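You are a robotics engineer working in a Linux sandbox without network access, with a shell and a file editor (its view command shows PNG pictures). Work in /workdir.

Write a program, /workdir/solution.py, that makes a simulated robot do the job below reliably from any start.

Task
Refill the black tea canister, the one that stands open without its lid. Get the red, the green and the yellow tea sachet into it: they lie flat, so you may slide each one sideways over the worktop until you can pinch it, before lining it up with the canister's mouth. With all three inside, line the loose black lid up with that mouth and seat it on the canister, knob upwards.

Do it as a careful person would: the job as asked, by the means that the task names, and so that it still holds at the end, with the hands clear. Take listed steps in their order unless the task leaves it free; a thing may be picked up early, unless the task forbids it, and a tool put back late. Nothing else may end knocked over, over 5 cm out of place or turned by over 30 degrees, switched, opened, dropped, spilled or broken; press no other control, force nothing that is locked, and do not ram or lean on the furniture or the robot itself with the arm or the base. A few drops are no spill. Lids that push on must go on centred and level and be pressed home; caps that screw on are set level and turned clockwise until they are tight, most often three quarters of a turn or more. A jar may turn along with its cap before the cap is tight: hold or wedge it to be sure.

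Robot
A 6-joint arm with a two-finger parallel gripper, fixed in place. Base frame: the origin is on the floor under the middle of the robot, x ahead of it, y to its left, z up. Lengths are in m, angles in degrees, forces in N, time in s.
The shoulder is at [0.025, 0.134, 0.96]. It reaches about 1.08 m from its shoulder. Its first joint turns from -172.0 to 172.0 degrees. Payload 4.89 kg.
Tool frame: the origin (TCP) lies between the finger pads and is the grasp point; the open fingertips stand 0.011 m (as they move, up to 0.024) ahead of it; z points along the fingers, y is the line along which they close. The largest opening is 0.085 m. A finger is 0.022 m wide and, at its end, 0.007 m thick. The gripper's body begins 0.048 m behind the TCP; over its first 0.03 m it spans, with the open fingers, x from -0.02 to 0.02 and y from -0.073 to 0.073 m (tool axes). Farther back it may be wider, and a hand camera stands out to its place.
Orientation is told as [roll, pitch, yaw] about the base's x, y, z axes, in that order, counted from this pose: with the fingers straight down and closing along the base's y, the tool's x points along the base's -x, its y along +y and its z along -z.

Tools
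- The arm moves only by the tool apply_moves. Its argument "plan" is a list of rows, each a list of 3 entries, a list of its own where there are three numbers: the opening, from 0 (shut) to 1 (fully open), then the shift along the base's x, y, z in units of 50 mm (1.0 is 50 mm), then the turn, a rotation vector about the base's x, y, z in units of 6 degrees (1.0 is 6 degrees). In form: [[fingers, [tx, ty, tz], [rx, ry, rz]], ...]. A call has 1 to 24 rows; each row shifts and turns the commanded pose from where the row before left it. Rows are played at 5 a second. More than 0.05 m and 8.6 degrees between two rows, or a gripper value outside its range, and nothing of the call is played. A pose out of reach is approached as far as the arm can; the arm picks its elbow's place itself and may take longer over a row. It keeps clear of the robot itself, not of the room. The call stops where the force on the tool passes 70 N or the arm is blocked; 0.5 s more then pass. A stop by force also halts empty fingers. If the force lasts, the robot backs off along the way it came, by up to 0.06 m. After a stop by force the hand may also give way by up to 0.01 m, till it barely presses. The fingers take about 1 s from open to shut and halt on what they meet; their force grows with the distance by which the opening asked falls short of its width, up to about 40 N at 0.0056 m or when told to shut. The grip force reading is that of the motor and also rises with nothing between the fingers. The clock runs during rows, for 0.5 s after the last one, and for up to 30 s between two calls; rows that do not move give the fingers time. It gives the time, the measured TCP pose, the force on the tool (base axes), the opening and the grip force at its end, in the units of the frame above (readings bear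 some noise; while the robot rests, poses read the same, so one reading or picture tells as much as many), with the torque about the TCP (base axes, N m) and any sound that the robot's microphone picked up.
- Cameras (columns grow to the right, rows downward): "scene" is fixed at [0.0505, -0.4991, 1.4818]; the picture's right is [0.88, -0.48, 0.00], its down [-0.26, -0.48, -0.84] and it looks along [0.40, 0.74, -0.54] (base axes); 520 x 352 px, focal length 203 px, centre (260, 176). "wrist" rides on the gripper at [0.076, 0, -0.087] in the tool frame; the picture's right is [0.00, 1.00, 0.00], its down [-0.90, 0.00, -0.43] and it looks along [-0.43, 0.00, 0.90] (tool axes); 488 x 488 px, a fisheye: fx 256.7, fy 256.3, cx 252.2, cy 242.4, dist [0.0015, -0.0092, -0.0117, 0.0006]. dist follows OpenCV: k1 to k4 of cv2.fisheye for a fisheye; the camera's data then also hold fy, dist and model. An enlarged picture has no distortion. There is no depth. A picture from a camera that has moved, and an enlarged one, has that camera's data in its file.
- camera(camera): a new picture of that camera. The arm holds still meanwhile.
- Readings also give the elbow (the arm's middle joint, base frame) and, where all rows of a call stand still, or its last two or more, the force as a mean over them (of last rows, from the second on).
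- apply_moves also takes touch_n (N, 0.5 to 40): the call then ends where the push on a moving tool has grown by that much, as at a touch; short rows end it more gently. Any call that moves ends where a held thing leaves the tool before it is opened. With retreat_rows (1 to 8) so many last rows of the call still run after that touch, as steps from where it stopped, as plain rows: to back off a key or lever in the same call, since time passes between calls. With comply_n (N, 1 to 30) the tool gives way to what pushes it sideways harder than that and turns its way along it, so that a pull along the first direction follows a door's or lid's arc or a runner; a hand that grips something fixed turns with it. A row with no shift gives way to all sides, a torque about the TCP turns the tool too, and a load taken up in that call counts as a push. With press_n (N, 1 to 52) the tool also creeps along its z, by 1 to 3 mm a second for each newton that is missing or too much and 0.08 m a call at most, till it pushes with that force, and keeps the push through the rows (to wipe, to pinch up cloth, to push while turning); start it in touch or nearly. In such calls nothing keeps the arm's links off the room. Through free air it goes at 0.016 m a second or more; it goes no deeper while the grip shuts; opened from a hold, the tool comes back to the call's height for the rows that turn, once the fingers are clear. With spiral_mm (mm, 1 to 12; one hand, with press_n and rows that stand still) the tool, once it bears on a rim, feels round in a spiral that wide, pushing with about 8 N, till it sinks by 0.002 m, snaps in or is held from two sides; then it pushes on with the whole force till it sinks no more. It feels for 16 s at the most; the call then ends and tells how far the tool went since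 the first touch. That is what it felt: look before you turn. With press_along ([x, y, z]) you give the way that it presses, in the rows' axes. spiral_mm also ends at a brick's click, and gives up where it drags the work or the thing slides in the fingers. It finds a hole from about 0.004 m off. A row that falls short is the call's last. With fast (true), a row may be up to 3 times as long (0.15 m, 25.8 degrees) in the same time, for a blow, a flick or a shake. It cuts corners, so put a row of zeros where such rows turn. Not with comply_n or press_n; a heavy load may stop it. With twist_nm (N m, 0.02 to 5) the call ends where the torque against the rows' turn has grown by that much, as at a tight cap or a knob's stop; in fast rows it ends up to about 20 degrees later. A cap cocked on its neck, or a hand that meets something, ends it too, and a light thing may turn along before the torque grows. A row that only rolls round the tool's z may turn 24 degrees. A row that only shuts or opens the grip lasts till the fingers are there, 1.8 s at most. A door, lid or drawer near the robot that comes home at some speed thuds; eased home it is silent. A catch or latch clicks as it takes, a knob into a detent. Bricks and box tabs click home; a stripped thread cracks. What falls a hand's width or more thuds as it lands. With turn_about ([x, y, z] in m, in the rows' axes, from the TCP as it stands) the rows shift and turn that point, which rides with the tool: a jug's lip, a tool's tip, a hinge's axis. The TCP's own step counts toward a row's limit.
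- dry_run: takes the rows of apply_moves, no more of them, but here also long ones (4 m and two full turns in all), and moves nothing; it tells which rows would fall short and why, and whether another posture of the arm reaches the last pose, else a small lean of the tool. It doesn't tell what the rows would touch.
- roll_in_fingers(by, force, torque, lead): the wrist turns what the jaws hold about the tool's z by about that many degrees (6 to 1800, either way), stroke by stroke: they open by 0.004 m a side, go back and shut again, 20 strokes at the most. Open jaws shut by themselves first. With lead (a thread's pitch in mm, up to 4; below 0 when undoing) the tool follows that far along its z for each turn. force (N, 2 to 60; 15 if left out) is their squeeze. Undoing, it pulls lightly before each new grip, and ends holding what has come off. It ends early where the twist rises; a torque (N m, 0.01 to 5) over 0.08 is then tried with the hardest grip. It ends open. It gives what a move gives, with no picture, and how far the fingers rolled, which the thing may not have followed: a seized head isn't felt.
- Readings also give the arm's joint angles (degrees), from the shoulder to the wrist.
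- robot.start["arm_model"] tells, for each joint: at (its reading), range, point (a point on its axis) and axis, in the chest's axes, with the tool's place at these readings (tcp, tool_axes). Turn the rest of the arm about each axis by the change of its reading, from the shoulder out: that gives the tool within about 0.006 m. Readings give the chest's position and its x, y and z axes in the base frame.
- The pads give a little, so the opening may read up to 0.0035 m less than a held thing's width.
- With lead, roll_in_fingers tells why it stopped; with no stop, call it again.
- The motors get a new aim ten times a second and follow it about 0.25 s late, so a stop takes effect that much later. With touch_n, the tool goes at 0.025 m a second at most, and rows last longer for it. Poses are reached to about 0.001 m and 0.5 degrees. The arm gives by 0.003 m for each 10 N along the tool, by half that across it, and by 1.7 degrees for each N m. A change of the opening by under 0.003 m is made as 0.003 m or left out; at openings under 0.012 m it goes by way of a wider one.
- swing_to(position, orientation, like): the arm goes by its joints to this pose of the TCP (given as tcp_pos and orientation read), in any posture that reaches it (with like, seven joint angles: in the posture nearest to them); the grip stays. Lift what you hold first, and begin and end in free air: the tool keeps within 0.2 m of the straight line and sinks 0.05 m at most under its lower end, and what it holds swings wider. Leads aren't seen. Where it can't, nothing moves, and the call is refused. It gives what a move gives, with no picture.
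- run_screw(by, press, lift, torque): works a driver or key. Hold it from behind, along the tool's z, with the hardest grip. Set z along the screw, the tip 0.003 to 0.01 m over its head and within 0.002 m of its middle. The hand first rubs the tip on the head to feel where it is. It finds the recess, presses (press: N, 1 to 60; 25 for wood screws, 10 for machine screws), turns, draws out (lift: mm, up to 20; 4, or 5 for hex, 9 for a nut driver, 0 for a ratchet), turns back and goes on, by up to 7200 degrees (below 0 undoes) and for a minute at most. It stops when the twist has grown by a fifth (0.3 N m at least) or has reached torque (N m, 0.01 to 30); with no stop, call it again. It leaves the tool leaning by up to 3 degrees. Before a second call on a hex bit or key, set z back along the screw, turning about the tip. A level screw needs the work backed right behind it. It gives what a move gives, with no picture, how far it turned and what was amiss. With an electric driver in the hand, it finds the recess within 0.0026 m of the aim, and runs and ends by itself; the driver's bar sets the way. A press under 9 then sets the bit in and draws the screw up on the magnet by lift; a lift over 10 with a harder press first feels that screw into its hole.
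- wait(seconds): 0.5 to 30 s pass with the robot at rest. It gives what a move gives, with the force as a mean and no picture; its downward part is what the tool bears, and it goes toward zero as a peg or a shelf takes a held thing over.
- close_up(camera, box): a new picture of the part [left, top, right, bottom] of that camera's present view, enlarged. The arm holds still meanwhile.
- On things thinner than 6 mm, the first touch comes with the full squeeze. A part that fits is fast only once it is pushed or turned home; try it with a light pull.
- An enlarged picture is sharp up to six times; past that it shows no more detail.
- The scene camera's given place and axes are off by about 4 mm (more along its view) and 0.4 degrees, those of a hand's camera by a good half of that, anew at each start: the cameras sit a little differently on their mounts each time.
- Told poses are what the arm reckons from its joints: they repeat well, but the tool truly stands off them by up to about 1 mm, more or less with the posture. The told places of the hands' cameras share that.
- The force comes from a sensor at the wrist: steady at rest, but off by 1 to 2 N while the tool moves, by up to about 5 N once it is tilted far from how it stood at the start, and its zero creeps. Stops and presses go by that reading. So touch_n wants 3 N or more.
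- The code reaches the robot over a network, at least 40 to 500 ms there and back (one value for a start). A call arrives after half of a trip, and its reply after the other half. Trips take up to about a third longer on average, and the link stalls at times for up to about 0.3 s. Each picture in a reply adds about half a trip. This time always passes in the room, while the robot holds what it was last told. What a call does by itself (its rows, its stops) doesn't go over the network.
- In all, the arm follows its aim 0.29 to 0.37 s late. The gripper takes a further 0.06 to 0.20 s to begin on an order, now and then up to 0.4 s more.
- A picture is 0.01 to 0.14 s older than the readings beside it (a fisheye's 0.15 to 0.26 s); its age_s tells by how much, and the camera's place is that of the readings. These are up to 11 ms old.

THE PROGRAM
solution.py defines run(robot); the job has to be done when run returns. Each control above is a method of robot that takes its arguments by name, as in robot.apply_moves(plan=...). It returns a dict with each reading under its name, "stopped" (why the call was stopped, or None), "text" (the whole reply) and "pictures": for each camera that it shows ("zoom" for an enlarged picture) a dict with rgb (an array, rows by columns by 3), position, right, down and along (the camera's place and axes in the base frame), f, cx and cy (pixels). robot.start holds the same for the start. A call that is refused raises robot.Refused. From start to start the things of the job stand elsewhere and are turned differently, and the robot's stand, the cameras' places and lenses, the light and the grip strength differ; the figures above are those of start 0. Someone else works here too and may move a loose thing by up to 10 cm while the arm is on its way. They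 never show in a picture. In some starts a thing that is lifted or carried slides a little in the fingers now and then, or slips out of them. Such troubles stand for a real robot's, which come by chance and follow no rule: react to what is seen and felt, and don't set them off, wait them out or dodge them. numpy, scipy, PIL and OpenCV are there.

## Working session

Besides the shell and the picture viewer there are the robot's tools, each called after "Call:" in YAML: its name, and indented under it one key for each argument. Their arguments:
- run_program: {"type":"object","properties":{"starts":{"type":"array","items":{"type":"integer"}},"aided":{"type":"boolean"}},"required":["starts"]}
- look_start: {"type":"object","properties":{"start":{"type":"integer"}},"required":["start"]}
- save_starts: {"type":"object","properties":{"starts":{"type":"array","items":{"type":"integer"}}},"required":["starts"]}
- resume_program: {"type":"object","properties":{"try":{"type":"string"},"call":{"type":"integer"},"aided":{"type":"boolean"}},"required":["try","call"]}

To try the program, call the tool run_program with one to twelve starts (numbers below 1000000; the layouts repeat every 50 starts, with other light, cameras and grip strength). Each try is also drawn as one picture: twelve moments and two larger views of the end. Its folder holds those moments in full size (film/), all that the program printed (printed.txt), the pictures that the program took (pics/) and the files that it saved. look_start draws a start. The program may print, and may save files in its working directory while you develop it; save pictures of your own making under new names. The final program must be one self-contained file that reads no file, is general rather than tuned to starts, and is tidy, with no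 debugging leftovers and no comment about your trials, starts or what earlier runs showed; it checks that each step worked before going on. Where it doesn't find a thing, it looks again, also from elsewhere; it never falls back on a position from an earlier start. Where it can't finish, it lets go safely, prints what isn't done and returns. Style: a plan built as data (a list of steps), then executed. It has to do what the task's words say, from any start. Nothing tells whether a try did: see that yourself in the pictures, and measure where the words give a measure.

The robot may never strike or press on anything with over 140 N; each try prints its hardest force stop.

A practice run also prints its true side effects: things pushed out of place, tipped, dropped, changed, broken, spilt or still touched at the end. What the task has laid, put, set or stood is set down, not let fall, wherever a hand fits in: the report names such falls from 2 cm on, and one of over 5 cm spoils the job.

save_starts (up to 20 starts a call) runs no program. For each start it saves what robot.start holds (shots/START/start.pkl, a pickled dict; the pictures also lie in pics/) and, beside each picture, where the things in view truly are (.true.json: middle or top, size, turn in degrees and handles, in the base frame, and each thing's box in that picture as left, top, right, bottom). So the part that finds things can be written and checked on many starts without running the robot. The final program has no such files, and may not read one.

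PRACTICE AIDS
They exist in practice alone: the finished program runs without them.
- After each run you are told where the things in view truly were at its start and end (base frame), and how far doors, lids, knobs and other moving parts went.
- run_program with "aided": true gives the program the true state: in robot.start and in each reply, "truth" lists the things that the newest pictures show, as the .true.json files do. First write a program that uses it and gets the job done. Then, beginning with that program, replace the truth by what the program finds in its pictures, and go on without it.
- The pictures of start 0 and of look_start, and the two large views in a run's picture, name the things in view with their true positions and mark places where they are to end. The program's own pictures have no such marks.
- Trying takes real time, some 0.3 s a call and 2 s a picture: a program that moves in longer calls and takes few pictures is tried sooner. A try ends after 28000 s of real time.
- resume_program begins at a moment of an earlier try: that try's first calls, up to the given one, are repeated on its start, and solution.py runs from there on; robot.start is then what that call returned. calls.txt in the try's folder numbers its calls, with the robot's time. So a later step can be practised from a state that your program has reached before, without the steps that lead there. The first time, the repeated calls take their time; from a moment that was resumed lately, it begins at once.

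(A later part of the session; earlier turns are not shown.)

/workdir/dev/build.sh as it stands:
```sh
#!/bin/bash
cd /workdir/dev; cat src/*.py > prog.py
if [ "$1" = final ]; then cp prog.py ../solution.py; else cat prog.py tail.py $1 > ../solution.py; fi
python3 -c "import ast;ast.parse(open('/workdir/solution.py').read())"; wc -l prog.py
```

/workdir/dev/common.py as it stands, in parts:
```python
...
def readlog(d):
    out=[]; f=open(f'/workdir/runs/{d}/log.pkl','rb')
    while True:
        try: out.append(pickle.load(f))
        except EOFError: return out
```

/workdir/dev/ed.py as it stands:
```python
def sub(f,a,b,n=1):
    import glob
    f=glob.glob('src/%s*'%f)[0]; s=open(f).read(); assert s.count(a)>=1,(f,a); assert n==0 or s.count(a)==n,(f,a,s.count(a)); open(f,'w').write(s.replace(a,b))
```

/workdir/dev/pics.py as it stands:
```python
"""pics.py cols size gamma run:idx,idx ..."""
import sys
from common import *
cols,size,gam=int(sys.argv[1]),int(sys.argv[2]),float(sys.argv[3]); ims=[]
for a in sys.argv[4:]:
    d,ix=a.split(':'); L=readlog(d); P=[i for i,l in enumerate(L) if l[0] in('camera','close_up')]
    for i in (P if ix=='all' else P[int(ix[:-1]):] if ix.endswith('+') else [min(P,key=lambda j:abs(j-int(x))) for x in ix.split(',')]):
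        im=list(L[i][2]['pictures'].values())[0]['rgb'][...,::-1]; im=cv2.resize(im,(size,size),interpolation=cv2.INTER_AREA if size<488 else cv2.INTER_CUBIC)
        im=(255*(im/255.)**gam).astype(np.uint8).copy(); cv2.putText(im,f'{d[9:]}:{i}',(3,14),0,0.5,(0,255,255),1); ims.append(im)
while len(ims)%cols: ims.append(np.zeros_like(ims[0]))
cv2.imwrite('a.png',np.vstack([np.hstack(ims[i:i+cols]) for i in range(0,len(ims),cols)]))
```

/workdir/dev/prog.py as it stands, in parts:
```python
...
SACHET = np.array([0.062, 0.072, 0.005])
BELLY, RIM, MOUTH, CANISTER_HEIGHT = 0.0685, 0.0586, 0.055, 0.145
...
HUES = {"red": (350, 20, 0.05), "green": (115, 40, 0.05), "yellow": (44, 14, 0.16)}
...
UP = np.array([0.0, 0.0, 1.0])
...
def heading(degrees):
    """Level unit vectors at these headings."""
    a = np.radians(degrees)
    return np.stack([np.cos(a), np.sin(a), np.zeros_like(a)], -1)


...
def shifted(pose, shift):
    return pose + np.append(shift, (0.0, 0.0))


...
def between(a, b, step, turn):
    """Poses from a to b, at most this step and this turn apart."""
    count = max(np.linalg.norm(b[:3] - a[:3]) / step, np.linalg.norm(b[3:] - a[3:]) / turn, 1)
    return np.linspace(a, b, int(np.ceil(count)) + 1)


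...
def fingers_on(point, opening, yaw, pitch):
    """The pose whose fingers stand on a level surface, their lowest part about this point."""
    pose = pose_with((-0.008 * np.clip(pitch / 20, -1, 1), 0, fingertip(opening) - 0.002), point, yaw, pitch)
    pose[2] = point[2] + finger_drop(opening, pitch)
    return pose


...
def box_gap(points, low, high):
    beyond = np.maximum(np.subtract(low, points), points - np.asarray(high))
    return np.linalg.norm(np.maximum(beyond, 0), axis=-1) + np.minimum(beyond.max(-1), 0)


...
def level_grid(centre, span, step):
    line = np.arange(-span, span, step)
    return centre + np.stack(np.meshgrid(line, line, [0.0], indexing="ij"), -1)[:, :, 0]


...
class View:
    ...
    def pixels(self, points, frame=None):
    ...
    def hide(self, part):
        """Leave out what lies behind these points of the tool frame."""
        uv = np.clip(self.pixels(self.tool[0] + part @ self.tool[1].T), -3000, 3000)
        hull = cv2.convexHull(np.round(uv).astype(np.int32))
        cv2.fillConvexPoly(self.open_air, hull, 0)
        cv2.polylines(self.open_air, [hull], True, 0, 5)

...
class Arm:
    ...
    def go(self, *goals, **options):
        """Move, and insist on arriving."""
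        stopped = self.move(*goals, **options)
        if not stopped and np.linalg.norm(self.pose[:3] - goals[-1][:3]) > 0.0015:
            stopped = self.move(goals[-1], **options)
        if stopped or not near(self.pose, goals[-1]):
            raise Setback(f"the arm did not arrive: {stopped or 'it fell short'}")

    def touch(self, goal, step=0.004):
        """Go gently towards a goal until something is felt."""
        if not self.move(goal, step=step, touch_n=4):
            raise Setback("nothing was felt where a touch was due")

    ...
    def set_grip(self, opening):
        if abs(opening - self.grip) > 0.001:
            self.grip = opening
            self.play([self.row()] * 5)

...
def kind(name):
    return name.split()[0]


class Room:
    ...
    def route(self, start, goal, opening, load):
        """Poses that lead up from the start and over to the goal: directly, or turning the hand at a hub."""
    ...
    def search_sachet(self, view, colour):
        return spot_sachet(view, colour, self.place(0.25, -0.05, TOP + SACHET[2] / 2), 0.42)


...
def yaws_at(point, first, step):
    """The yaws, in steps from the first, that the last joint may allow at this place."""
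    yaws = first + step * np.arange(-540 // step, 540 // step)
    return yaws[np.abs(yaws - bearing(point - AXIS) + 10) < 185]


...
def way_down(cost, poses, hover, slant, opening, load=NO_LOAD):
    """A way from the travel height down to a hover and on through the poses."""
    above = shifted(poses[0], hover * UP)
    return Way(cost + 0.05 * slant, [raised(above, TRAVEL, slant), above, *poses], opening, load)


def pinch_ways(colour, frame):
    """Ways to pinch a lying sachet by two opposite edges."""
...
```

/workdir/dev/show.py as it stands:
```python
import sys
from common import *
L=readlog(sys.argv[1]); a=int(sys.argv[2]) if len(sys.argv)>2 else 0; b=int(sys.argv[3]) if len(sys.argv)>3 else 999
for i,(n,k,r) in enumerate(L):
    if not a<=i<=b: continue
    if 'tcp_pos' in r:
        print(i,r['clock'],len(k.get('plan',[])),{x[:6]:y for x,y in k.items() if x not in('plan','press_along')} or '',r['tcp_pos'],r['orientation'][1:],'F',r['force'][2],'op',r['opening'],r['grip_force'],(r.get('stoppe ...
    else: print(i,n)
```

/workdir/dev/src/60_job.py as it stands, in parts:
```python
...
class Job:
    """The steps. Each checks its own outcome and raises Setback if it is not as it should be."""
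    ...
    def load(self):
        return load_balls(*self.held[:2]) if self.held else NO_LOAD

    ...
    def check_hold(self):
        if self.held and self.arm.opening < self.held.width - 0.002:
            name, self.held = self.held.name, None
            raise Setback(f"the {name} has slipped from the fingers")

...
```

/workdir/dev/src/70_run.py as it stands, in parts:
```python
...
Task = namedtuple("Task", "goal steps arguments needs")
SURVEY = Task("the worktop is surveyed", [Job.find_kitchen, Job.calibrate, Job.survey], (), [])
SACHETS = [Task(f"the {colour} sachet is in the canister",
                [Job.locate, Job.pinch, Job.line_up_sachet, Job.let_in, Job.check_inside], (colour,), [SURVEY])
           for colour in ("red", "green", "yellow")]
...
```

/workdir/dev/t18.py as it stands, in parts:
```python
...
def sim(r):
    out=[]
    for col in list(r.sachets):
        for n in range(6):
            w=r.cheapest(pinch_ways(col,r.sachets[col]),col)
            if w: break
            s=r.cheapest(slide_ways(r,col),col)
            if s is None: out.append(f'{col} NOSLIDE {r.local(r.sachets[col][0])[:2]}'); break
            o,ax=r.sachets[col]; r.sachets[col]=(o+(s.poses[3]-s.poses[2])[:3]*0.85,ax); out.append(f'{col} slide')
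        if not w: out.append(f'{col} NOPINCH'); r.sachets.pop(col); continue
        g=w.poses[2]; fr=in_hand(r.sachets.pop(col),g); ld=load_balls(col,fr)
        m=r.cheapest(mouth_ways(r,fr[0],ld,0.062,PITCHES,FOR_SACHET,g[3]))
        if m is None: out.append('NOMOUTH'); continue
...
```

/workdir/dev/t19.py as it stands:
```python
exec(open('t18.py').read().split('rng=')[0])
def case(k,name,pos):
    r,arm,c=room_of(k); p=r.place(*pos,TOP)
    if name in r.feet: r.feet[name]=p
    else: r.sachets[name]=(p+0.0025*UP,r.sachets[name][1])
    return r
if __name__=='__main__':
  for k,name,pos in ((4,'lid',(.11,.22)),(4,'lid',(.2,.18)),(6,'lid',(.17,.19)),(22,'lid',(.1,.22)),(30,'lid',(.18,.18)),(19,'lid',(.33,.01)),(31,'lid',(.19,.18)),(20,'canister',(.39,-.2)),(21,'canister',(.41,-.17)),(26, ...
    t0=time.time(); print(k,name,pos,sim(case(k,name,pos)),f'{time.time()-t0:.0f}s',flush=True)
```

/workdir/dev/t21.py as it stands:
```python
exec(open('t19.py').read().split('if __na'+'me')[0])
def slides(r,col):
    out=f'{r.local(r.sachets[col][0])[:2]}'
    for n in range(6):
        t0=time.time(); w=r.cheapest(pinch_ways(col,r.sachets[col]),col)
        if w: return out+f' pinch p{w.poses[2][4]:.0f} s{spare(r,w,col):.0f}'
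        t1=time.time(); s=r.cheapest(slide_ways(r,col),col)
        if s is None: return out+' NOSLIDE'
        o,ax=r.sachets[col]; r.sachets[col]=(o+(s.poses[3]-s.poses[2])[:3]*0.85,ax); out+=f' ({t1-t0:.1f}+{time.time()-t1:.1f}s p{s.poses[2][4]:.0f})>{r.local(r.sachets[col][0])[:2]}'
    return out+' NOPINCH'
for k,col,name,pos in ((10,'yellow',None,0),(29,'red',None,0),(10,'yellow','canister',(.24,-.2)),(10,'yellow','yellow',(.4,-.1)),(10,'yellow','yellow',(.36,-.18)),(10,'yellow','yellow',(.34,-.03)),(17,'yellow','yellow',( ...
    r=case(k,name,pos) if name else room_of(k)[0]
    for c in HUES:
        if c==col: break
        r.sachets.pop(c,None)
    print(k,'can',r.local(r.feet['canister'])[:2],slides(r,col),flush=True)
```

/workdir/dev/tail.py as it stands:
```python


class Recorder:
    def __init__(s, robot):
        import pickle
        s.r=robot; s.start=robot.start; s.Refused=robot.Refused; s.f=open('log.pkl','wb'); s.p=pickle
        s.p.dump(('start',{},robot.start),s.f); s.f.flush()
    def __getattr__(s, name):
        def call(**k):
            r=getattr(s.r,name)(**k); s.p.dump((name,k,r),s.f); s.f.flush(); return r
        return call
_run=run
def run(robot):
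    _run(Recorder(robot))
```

Call:
run_program:
  starts: [3,12,27,33]
  aided: true

```text
start 3: the program ran to its end; ended at 488 s after 152 calls; force stops 0; side effects: none; picture: runs/024_start3/film.png
truly, at the start (base frame, m): black tea sachet middle [0.594, 0.326, 0.912], turned -143.0 degrees; tea canister middle [0.652, 0.451, 0.982], turned -45.0 degrees; green tea sachet middle [0.53, 0.506, 0.912], turned 130.0 degrees; camomile sachet middle [0.773, 0.379, 0.912], turned -96.0 degrees; tea canister lid middle [0.834, 0.21, 0.934], turned -47.0 degrees
truly, at the end (base frame, m): black tea sachet middle [0.654, 0.45, 0.916], turned -151.0 degrees; tea canister middle [0.652, 0.451, 0.982], turned -45.0 degrees; green tea sachet middle [0.649, 0.434, 0.926], turned 158.0 degrees; camomile sachet middle [0.651, 0.453, 0.921], turned -91.0 degrees; tea canister lid middle [0.834, 0.21, 0.934], turned -47.0 degrees; sugar canister lid middle [0.954, 0.531, 1.071], turned -45.0 degrees; sugar canister middle [0.954, 0.531, 0.982], turned -45.0 degrees; coffee canister lid middle [1.068, 0.432, 1.071], turned -45.0 degrees; kettle switch middle [0.902, 0.148, 0.948], turned to 0.0 degrees (shut 0.0, open 14.0); kettle lid middle [1.008, 0.116, 1.125], turned to -0.0 degrees (shut 0.0, open 82.0)
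truly, parts that move: dishwasher program dial turns from 0 (shut) to 240 (open) degrees: -0 at the start, -0 to -0 on the way, -0 at the end; kettle switch turns from 0 (shut) to 14 (open) degrees: 0 at the start, 0 to 0 on the way, 0 at the end; kettle lid turns from 0 (shut) to 82 (open) degrees: -0 at the start, -0 to -0 on the way, -0 at the end
Done: the worktop is surveyed.
Done: the red sachet is in the canister.
Setback: the green has slipped from the fingers.
Setback: there is no room to reach the green sachet.
Setback: there is no room to reach the green sachet.
Setback: there is no room to reach the green sachet.
Setback: there is no room to reach the green sachet.
Setback: there is no room to reach the green sachet.
Setback: there is no room to reach the green sachet.
Setback: there is no room to reach the green sachet.
Setback: there is no room to reach the green sachet.
Setback: there is no room to reach the green sachet.
NOT DONE: the green sachet is in the canister.
Done: the yellow sachet is in the canister.
NOT DONE: the lid is seated.
Done: the hand is clear.

start 12: the program ran to its end; ended at 426 s after 158 calls; force stops 0; side effects: none; picture: runs/024_start12/film.png
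truly, at the start (base frame, m): black tea sachet middle [0.535, 0.359, 0.912], turned -145.0 degrees; tea canister middle [0.709, 0.554, 0.982], turned -45.0 degrees; green tea sachet middle [0.444, 0.456, 0.912], turned -125.0 degrees; camomile sachet middle [0.664, 0.299, 0.912], turned 37.0 degrees; tea canister lid middle [0.709, 0.127, 0.934], turned -153.0 degrees
truly, at the end (base frame, m): tea canister middle [0.708, 0.552, 0.982], turned -45.0 degrees; tea canister lid middle [0.708, 0.551, 1.071], turned -147.0 degrees; sugar canister lid middle [0.919, 0.495, 1.071], turned -45.0 degrees; sugar canister middle [0.919, 0.495, 0.982], turned -45.0 degrees; coffee canister lid middle [1.032, 0.396, 1.071], turned -45.0 degrees; kettle switch middle [0.867, 0.113, 0.948], turned to 0.0 degrees (shut 0.0, open 14.0); kettle lid middle [0.972, 0.081, 1.125], turned to -0.0 degrees (shut 0.0, open 82.0)
truly, parts that move: dishwasher program dial turns from 0 (shut) to 240 (open) degrees: -0 at the start, -0 to -0 on the way, -0 at the end; kettle lid turns from 0 (shut) to 82 (open) degrees: -0 at the start, -0 to -0 on the way, -0 at the end; kettle switch turns from 0 (shut) to 14 (open) degrees: 0 at the start, 0 to 0 on the way, 0 at the end; right sink cupboard door turns from 0 (shut) to 95 (open) degrees: 0 at the start, 0 to 0 on the way, 0 at the end; dishwasher power button slides from 0 (shut) to 2 (open) mm: -0 at the start, -0 to -0 on the way, -0 at the end
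Done: the worktop is surveyed.
Done: the red sachet is in the canister.
Setback: the green has slipped from the fingers.
Done: the green sachet is in the canister.
Done: the yellow sachet is in the canister.
Setback: the lid has slipped from the fingers.
Done: the lid is seated.
Done: the hand is clear.

start 27: the program ran to its end; ended at 710 s after 279 calls; force stops 0; side effects: none; picture: runs/024_start27/film.png
truly, at the start (base frame, m): black tea sachet middle [0.566, 0.331, 0.912], turned 79.0 degrees; tea canister middle [0.772, 0.546, 0.982], turned -45.0 degrees; green tea sachet middle [0.655, 0.603, 0.912], turned -33.0 degrees; camomile sachet middle [0.663, 0.43, 0.912], turned -159.0 degrees; tea canister lid middle [0.889, 0.241, 0.934], turned 45.0 degrees
truly, at the end (base frame, m): tea canister middle [0.772, 0.544, 0.982], turned -45.0 degrees; tea canister lid middle [0.772, 0.543, 1.071], turned 62.0 degrees; sugar canister lid middle [0.99, 0.495, 1.071], turned -45.0 degrees; sugar canister middle [0.99, 0.495, 0.982], turned -45.0 degrees; coffee canister lid middle [1.103, 0.396, 1.071], turned -45.0 degrees; kettle switch middle [0.938, 0.113, 0.948], turned to 0.0 degrees (shut 0.0, open 14.0); kettle lid middle [1.043, 0.081, 1.125], turned to -0.0 degrees (shut 0.0, open 82.0)
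truly, parts that move: dishwasher program dial turns from 0 (shut) to 240 (open) degrees: -0 at the start, -0 to -0 on the way, -0 at the end; kettle switch turns from 0 (shut) to 14 (open) degrees: 0 at the start, 0 to 0 on the way, 0 at the end; kettle lid turns from 0 (shut) to 82 (open) degrees: -0 at the start, -0 to -0 on the way, -0 at the end; dishwasher power button slides from 0 (shut) to 2 (open) mm: -0 at the start, -0 to -0 on the way, -0 at the end
Done: the worktop is surveyed.
Done: the red sachet is in the canister.
Setback: the arm did not arrive: stopped in row 5: the held thing left the tool; the commanded pose is now the measured one.
Setback: the green has slipped from the fingers.
Setback: the arm did not arrive: stopped in row 5: the held thing left the tool; the commanded pose is now the measured one.
Done: the green sachet is in the canister.
Setback: the arm did not arrive: stopped in row 14: the held thing left the tool; the commanded pose is now the measured one.
Setback: the arm did not arrive: stopped in row 5: the held thing left the tool; the commanded pose is now the measured one.
Done: the yellow sachet is in the canister.
Setback: the lid has slipped from the fingers.
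Done: the lid is seated.
Done: the hand is clear.

start 33: the program ran to its end; ended at 382 s after 156 calls; force stops 0; side effects: none; picture: runs/024_start33/film.png
truly, at the start (base frame, m): black tea sachet middle [0.587, 0.403, 0.912], turned 17.0 degrees; tea canister middle [0.739, 0.592, 0.982], turned 65.0 degrees; green tea sachet middle [0.647, 0.306, 0.912], turned 136.0 degrees; camomile sachet middle [0.867, 0.439, 0.912], turned -98.0 degrees; tea canister lid middle [0.812, 0.241, 0.934], turned 10.0 degrees
truly, at the end (base frame, m): tea canister middle [0.738, 0.589, 0.982], turned 64.0 degrees; tea canister lid middle [0.738, 0.588, 1.071], turned 14.0 degrees; sugar canister lid middle [1.025, 0.531, 1.071], turned -45.0 degrees; sugar canister middle [1.025, 0.531, 0.982], turned -45.0 degrees; kettle switch middle [0.973, 0.148, 0.948], turned to 0.0 degrees (shut 0.0, open 14.0); coffee canister lid middle [1.138, 0.432, 1.071], turned -45.0 degrees; kettle lid middle [1.078, 0.116, 1.125], turned to -0.0 degrees (shut 0.0, open 82.0)
truly, parts that move: dishwasher program dial turns from 0 (shut) to 240 (open) degrees: -0 at the start, -0 to -0 on the way, -0 at the end; kettle lid turns from 0 (shut) to 82 (open) degrees: -0 at the start, -0 to -0 on the way, -0 at the end; kettle switch turns from 0 (shut) to 14 (open) degrees: 0 at the start, 0 to 0 on the way, 0 at the end; dishwasher power button slides from 0 (shut) to 2 (open) mm: -0 at the start, -0 to -0 on the way, -0 at the end
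Done: the worktop is surveyed.
Done: the red sachet is in the canister.
Setback: the green has slipped from the fingers.
Done: the green sachet is in the canister.
Done: the yellow sachet is in the canister.
Setback: the lid has slipped from the fingers.
Done: the lid is seated.
Done: the hand is clear.
```

```bash
cd /workdir/dev; python3 show.py 024_start3 36 60 30 | cut -c1-130; rm -f a.png; python3 - <<'E'
from common import *
L=readlog('024_start3'); print([i for i,l in enumerate(L) if l[0]=='camera'][:22])
E
```

```text
36 camera
37 92.0 5  [0.5776, 0.5943, 1.1208] [0.0, -41.6] F 0.1 op 0.0848 0.1 
38 99.9 7 {'touch_': 6} [0.5749, 0.5952, 0.9505] [0.0, -42.1] F 0.0 op 0.0848 0.0 
39 camera
40 102.4 6  [0.5759, 0.5943, 0.9329] [0.0, -41.6] F 0.3 op 0.0848 0.1 
41 104.2 7 {'touch_': 4} [0.5757, 0.5938, 0.9214] [0.0, -41.7] F 0.3 op 0.0852 0.4 stopped in row 6: the force on
42 105.5 3  [0.5755, 0.5938, 0.9269] [0.0, -41.7] F 0.3 op 0.0848 0.1 
43 107.8 5  [0.5755, 0.5938, 0.9272] [0.0, -41.7] F 0.2 op 0.072 27.4 
44 109.7 6  [0.5756, 0.5939, 0.957] [0.0, -41.7] F -0.5 op 0.072 28.2 
45 115.5 24  [0.7177, 0.3869, 1.1203] [10.2, -45.0] F -0.5 op 0.072 27.8 
46 116.5 2  [0.7174, 0.3869, 1.1199] [10.2, -44.9] F -0.5 op 0.072 27.6 
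47 118.6 5  [0.7174, 0.3869, 1.1198] [10.2, -44.9] F -0.3 op 0.0808 0.1 
48 121.3 5  [0.7174, 0.3869, 1.1198] [10.2, -44.9] F -0.3 op 0.0 21.8 
49 123.2 6  [0.7171, 0.3869, 1.1501] [10.2, -44.9] F -0.4 op 0.0 21.5 
50 124.5 3  [0.7176, 0.387, 1.1497] [10.2, -44.9] F -0.1 op 0.0 21.2 
51 127.2 5  [0.7177, 0.387, 1.1497] [10.2, -44.9] F -0.1 op 0.0852 0.1 
52 132.3 20  [0.7547, 0.1902, 1.2361] [-15.3, 59.7] F -0.3 op 0.0852 0.0 
53 camera
54 135.2 10  [0.6899, 0.3912, 1.2279] [-9.8, 40.4] F -0.1 op 0.0852 0.0 
55 camera
56 138.1 10  [0.5049, 0.5262, 1.2359] [-15.1, 4.8] F -0.1 op 0.0852 0.0 
57 camera
58 163.2 3  [0.505, 0.5262, 1.2359] [-15.1, 4.8] F -0.1 op 0.0852 0.2 
59 164.5 3  [0.505, 0.5261, 1.2359] [-15.1, 4.8] F 0.0 op 0.0852 0.1 
60 168.2 15  [0.7548, 0.1909, 1.2352] [-15.1, 60.0] F 0.1 op 0.0852 0.0 
[2, 6, 8, 10, 12, 15, 22, 24, 29, 31, 34, 36, 39, 53, 55, 57, 61, 63, 65, 69, 71, 73]
```

```bash
cd /workdir/dev; cat slips.py; python3 slips.py 024_start27 | cut -c1-200
```

```text
import sys
from common import *
for d in sys.argv[1:]:
    L=readlog(d); held=None
    for i,(n,k,r) in enumerate(L):
        if 'opening' not in r: continue
        if held is None and 0.03<r['opening']<0.075 and r['grip_force']>2.5 and k['plan'][0][0]*0.085<r['opening']-0.002:
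            held=(i,r['clock'],r['tcp_pos'],r['orientation'][1],r['opening'],r['grip_force'])
        elif held and 'left the tool' in (r['stopped'] or ''):
            print(d,'SLIP',held,'->',i,r['clock'],r['tcp_pos'],r['orientation'][1],r['opening'],r['grip_force'],r['stopped'][:18],[l for l in r['text'].split('\n') if 'sound' in l or 'thud' in l]); held=None
        elif held and k['plan'][0][0]*0.085>held[4]:
            print(d,'ok  ',held,round(r['clock']-held[1],1)); held=None
024_start27 ok   (24, 61.1, [0.655, 0.3135, 0.9307], 0.0, 0.0619, 27.0) 18.1
024_start27 SLIP (45, 114.3, [0.657, 0.6032, 0.9303], -34.8, 0.072, 26.6) -> 47 118.5 [0.6568, 0.6029, 1.0576] -34.7 0.0283 1.6 stopped in row 5:  []
024_start27 ok   (79, 199.3, [0.6554, 0.5831, 0.9306], -23.9, 0.072, 26.5) 13.6
024_start27 SLIP (114, 316.4, [0.7562, 0.4152, 0.9292], -12.0, 0.0727, 26.4) -> 115 317.7 [0.7564, 0.4154, 0.9592] -12.1 0.0545 1.0 stopped in row 5:  []
024_start27 ok   (133, 361.2, [0.7569, 0.4174, 0.9295], -12.0, 0.0727, 26.6) 19.7
024_start27 SLIP (155, 414.7, [0.6924, 0.3831, 0.9299], 0.0, 0.0619, 27.3) -> 157 420.4 [0.7246, 0.4207, 1.121] 23.2 0.0223 1.8 stopped in row 14: ['heard: thud']
024_start27 SLIP (177, 468.4, [0.7512, 0.4276, 0.933], -24.0, 0.0619, 26.6) -> 180 478.2 [0.6134, 0.4415, 1.1195] 25.8 0.0067 1.1 stopped in row 5:  ['heard: thud']
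024_start27 ok   (211, 554.6, [0.6228, 0.418, 0.9301], 0.3, 0.0619, 26.0) 17.8
024_start27 ok   (229, 595.9, [0.8884, 0.2365, 0.9582], 40.0, 0.0372, 26.8) 8.3
024_start27 ok   (251, 654.2, [0.741, 0.3897, 0.9576], 39.8, 0.0377, 26.9) 27.2
```

```bash
cd /workdir/dev; python3 pics.py 3 400 0.7 024_start3:53,55,57; python3 - <<'E'
from common import *
L=readlog('024_start3')
for i in (46,47,48,49,53):
    print(i,[(t['name'][:9],t['centre'],t['tilt']) for t in L[i][2]['truth'] if t['name'] in('green tea sachet','tea canister')])
L=readlog('024_start27')
for i in (44,45,46,47,113,114,115,116):
    r=L[i][2]; print(i,r.get('tcp_pos'),r.get('opening'),[(t['name'][:9],t['centre'],t['yaw'],t['tilt']) for t in r['truth'] if t['name'] in('green tea sachet',)])
E
```

```text
46 [('tea canis', [0.652, 0.451, 0.982], 0), ('green tea', [0.715, 0.389, 1.106], 10)]
47 [('tea canis', [0.652, 0.451, 0.982], 0), ('green tea', [0.747, 0.387, 0.917], 180)]
48 [('tea canis', [0.652, 0.451, 0.982], 0), ('green tea', [0.747, 0.387, 0.917], 180)]
49 [('tea canis', [0.652, 0.451, 0.982], 0), ('green tea', [0.747, 0.387, 0.917], 180)]
53 [('tea canis', [0.652, 0.451, 0.982], 0), ('green tea', [0.747, 0.387, 0.917], 180)]
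44 [0.657, 0.603, 0.9301] 0.0852 [('green tea', [0.655, 0.603, 0.912], -33.0, 0)]
45 [0.657, 0.6032, 0.9303] 0.072 [('green tea', [0.655, 0.604, 0.913], -33.0, 0)]
46 [0.6567, 0.6032, 0.9607] 0.072 [('green tea', [0.655, 0.604, 0.943], -33.0, 0)]
47 [0.6568, 0.6029, 1.0576] 0.0283 [('green tea', [0.669, 0.618, 0.912], -32.0, 0)]
113 [0.7563, 0.4152, 0.9289] 0.0852 [('green tea', [0.749, 0.402, 0.916], -123.0, 4)]
114 [0.7562, 0.4152, 0.9292] 0.0727 [('green tea', [0.748, 0.403, 0.916], -122.0, 5)]
115 [0.7564, 0.4154, 0.9592] 0.0545 [('green tea', [0.749, 0.404, 0.916], -124.0, 4)]
116 [0.7564, 0.4153, 0.9594] 0.0648 [('green tea', [0.749, 0.404, 0.916], -124.0, 4)]
```

View /workdir/dev/a.png

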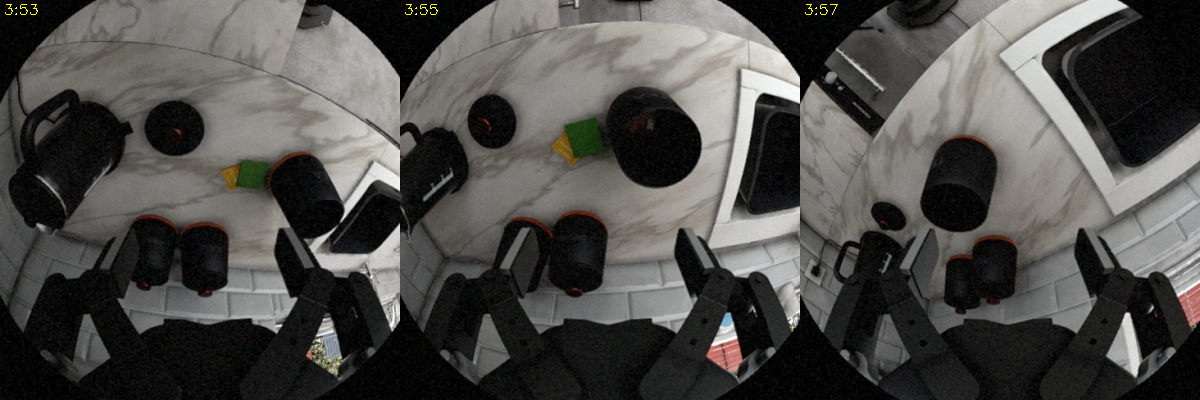

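```bash
cd /workdir/dev; python3 - <<'E'
from ed import sub
# hide takes room points
sub('30','''            self.hide(part)
''','''            self.hide(self.from_tool(part))

    def from_tool(self, points):
        return self.tool[0] + points @ self.tool[1].T
''')
sub('30','''    def hide(self, part):
        """Leave out what lies behind these points of the tool frame."""
        uv = np.clip(self.pixels(self.tool[0] + part @ self.tool[1].T), -3000, 3000)''','''    def hide(self, corners):
        """Leave out what lies behind a body with these corners."""
        uv = np.clip(self.pixels(corners), -3000, 3000)''')
sub('60','view.hide(middle + 1.1 * (self.load[:, :3] - middle))','view.hide(view.from_tool(middle + 1.1 * (self.load[:, :3] - middle)))')
sub('50','''    def search_sachet(self, view, colour):
''','''    def search_sachet(self, view, colour):
        """The frame of a sachet anywhere on the worktop, but not in the canister, and its share of fitting outline."""
        view.hide(self.feet["canister"] + CANISTER_HEIGHT * UP + MOUTH * heading(np.arange(0, 360, 30.0)))
''')
sub('50','''def kind(name):
    return name.split()[0]
''','''def kind(name):
    return name.split()[0]


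def title(name):
    return f"{name} sachet" if name in HUES else name
''')
sub('60','f"the {name} has slipped from the fingers"','f"the {title(name)} has slipped from the fingers"')
sub('60','f"the {name} does not keep its place"','f"the {title(name)} does not keep its place"')
sub('60','''f"the fingers did not close on the {name}: they stand {self.arm.opening:.4f} m apart"''','''f"the fingers missed the {title(name)}: they stand {self.arm.opening:.4f} m apart"''')
sub('40','''f"the arm did not arrive: {stopped or 'it fell short'}"''','''f"a move ended early: {stopped or 'it fell short'}"''')
sub('55','''    """Ways to drag a sachet by its upper face towards more open ground."""''','''    """Ways to drag a sachet by its upper face towards more open ground, even if it lies on another one."""''')
sub('55','''        for yaw, pitch, slant in product(yaws_at(origin, 0, 15), (0, 15, -15, 30, -30, 45, 55), (0, 1)):
            start = fingers_on(origin - 0.018 * direction + SACHET[2] / 2 * UP, 0.0, yaw, pitch)
            yield way_down(abs(pitch) / 30 - 60 * worth, [start, shifted(start, 0.06 * direction)], 0.05, slant, 0.0)
''','''        for yaw, pitch, lead, slant in product(yaws_at(origin, 0, 15), (0, 15, -15, 30, -30, 45, 55),
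                                               (-0.012, 0.015), (0, 1)):
            start = fingers_on(origin + lead * direction + 1.5 * SACHET[2] * UP, 0.0, yaw, pitch)
            yield way_down(abs(pitch) / 30 - 60 * worth + 10 * abs(lead), [start, shifted(start, 0.06 * direction)],
                           0.045, slant, 0.0)
''')
sub('60','''        self.arm.touch(shifted(start, -0.004 * UP))''','''        self.arm.touch(shifted(start, -0.009 * UP))''')
sub('60','''        shares, self.room.sachets = dict.fromkeys(HUES, 0.45), {}
        for view in views:
            for colour in [colour for colour in HUES if shares[colour] < 0.95 and colour not in self.inside]:
                frame, share = self.room.search_sachet(view, colour)
                if share > shares[colour]:
                    shares[colour], self.room.sachets[colour] = share, frame
''','''        shares, found = dict.fromkeys(HUES, 0.45), {}
        for view in views:
            for colour in [colour for colour in HUES if shares[colour] < 0.95 and colour not in self.inside]:
                frame, share = self.room.search_sachet(view, colour)
                if share > shares[colour]:
                    shares[colour], found[colour] = share, frame
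        covered = {colour: frame for colour, frame in self.room.sachets.items()
                   if any(overlap(frame, other) for other in found.values())}
        self.room.sachets = covered | found
''')
sub('50','''class Room:''','''def overlap(frame, other):
    """Whether one of two sachets lies on the other."""
    face = level_grid(np.zeros(3), 0.5, 0.099).reshape(-1, 3) * SACHET
    return box_gap((frame[0] + face @ frame[1].T - other[0]) @ other[1], -SACHET / 2, SACHET / 2).min() < -0.001


class Room:''')
sub('55','''def pinch_ways(colour, frame):
    """Ways to pinch a lying sachet by two opposite edges."""
    origin, axes = frame
''','''def pinch_ways(room, colour):
    """Ways to pinch a sachet by two opposite edges; there are none while it lies on another one."""
    origin, axes = frame = room.sachets[colour]
    if any(overlap(frame, other) for name, other in room.sachets.items() if name != colour):
        return
''')
sub('60','pinch_ways(colour, self.room.sachets[colour])','pinch_ways(self.room, colour)')
sub('70','''PLAN = [SURVEY, *SACHETS,
        Task("the lid is seated", [Job.grip_lid, Job.line_up_lid, Job.seat_lid, Job.press_home], (), SACHETS),
        Task("the hand is clear", [Job.withdraw], (), [SURVEY])]
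ATTEMPTS = 10
''','''LID = Task("the lid is seated", [Job.grip_lid, Job.line_up_lid, Job.seat_lid, Job.press_home], (), SACHETS)
PLAN = [SURVEY, *SACHETS, LID, Task("the hand is clear", [Job.withdraw], (), [SURVEY])]
ATTEMPTS = 10
''')
E
sed -i 's/pinch_ways(col,r.sachets\[col\])/pinch_ways(r,col)/' t18.py t21.py; cat src/70_run.py
```

```text
# ---------------------------------------------------------------- the plan

Task = namedtuple("Task", "goal steps arguments needs")

SURVEY = Task("the worktop is surveyed", [Job.find_kitchen, Job.calibrate, Job.survey], (), [])
SACHETS = [Task(f"the {colour} sachet is in the canister",
                [Job.locate, Job.pinch, Job.line_up_sachet, Job.let_in, Job.check_inside], (colour,), [SURVEY])
           for colour in ("red", "green", "yellow")]
LID = Task("the lid is seated", [Job.grip_lid, Job.line_up_lid, Job.seat_lid, Job.press_home], (), SACHETS)
PLAN = [SURVEY, *SACHETS, LID, Task("the hand is clear", [Job.withdraw], (), [SURVEY])]
ATTEMPTS = 10


def carry_out(job, task):
    """Run a task's steps, starting over after each setback; the result tells whether it is done."""
    for attempt in range(ATTEMPTS):
        try:
            if attempt:
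                job.recover()
            for step in task.steps:
                if not job.inside.intersection(task.arguments):
                    step(job, *task.arguments)
            return True
        except Setback as setback:
            print(f"Setback: {setback}.")
    with suppress(Setback):
        job.free_hand()
    return False


def run(robot):
    job, done = Job(robot), []
    for task in PLAN:
        if all(need in done for need in task.needs) and carry_out(job, task):
            done.append(task)
        print(f"{'Done' if task in done else 'NOT DONE'}: {task.goal}.")
```

```bash
cd /workdir/dev; cat > exp6.py <<'E'

_travel=Job.travel; _drops={'red':2,'green':2,'yellow':1}; _rng=np.random.default_rng()
def travel(self,goal):
    if self.held and _drops.get(self.held.name):
        _drops[self.held.name]-=1
        P=[self.arm.pose]+list(self.room.route(self.arm.pose, goal, self.arm.opening, self.load))
        Q=np.vstack([between(a,b,0.02,360) for a,b in zip(P[1:],P[2:])]); q=int(_rng.integers(len(Q)))
        k=np.searchsorted(np.cumsum([len(between(a,b,0.02,360)) for a,b in zip(P[1:],P[2:])]),q,side='right')
        self.arm.go(*P[1:k+2],Q[q],step=0.025)
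        self.arm.set_grip(self.arm.opening+0.008); self.arm.set_grip(0.0); self.check_hold()
    _travel(self,goal)
Job.travel=travel
E
./build.sh exp6.py; time python3 t21.py 2>&1 | cut -c1-190
```

```text
1235 prog.py
10 can [ 0.2  -0.12] [ 0.33 -0.12] (2.1+7.3s p-30)>[ 0.32 -0.17] pinch p-12 s0
29 can [ 0.31 -0.27] [ 0.3  -0.13] (2.9+3.2s p15)>[ 0.25 -0.15] pinch p-24 s2
10 can [ 0.24 -0.2 ] [ 0.33 -0.12] (1.4+3.6s p30)>[ 0.29 -0.08] pinch p12 s1
10 can [ 0.2  -0.12] [ 0.4 -0.1] (1.5+4.5s p-30)>[ 0.39 -0.15] (1.4+2.8s p-15)>[ 0.37 -0.2 ] (1.3+1.8s p-15)>[ 0.34 -0.23] pinch p-12 s18
10 can [ 0.2  -0.12] [ 0.36 -0.18] (1.2+1.9s p-15)>[ 0.35 -0.23] pinch p-12 s14
10 can [ 0.2  -0.12] [ 0.34 -0.03] (1.2+2.0s p30)>[ 0.29 -0.02] pinch p12 s4
17 can [ 0.31 -0.22] [ 0.35 -0.1 ] (1.4+3.0s p30)>[ 0.3  -0.09] pinch p35 s1
18 can [ 0.13 -0.22] [ 0.21 -0.3 ] pinch p-12 s5
3 can [ 0.25 -0.2 ] [ 0.15 -0.27] pinch p-12 s17
9 can [ 0.24 -0.11] [0.28 0.01] pinch p12 s1
31 can [ 0.31 -0.13] [ 0.21 -0.2 ] pinch p-12 s13
real	1m0.108s
user	0m59.662s
sys	0m0.426s
```

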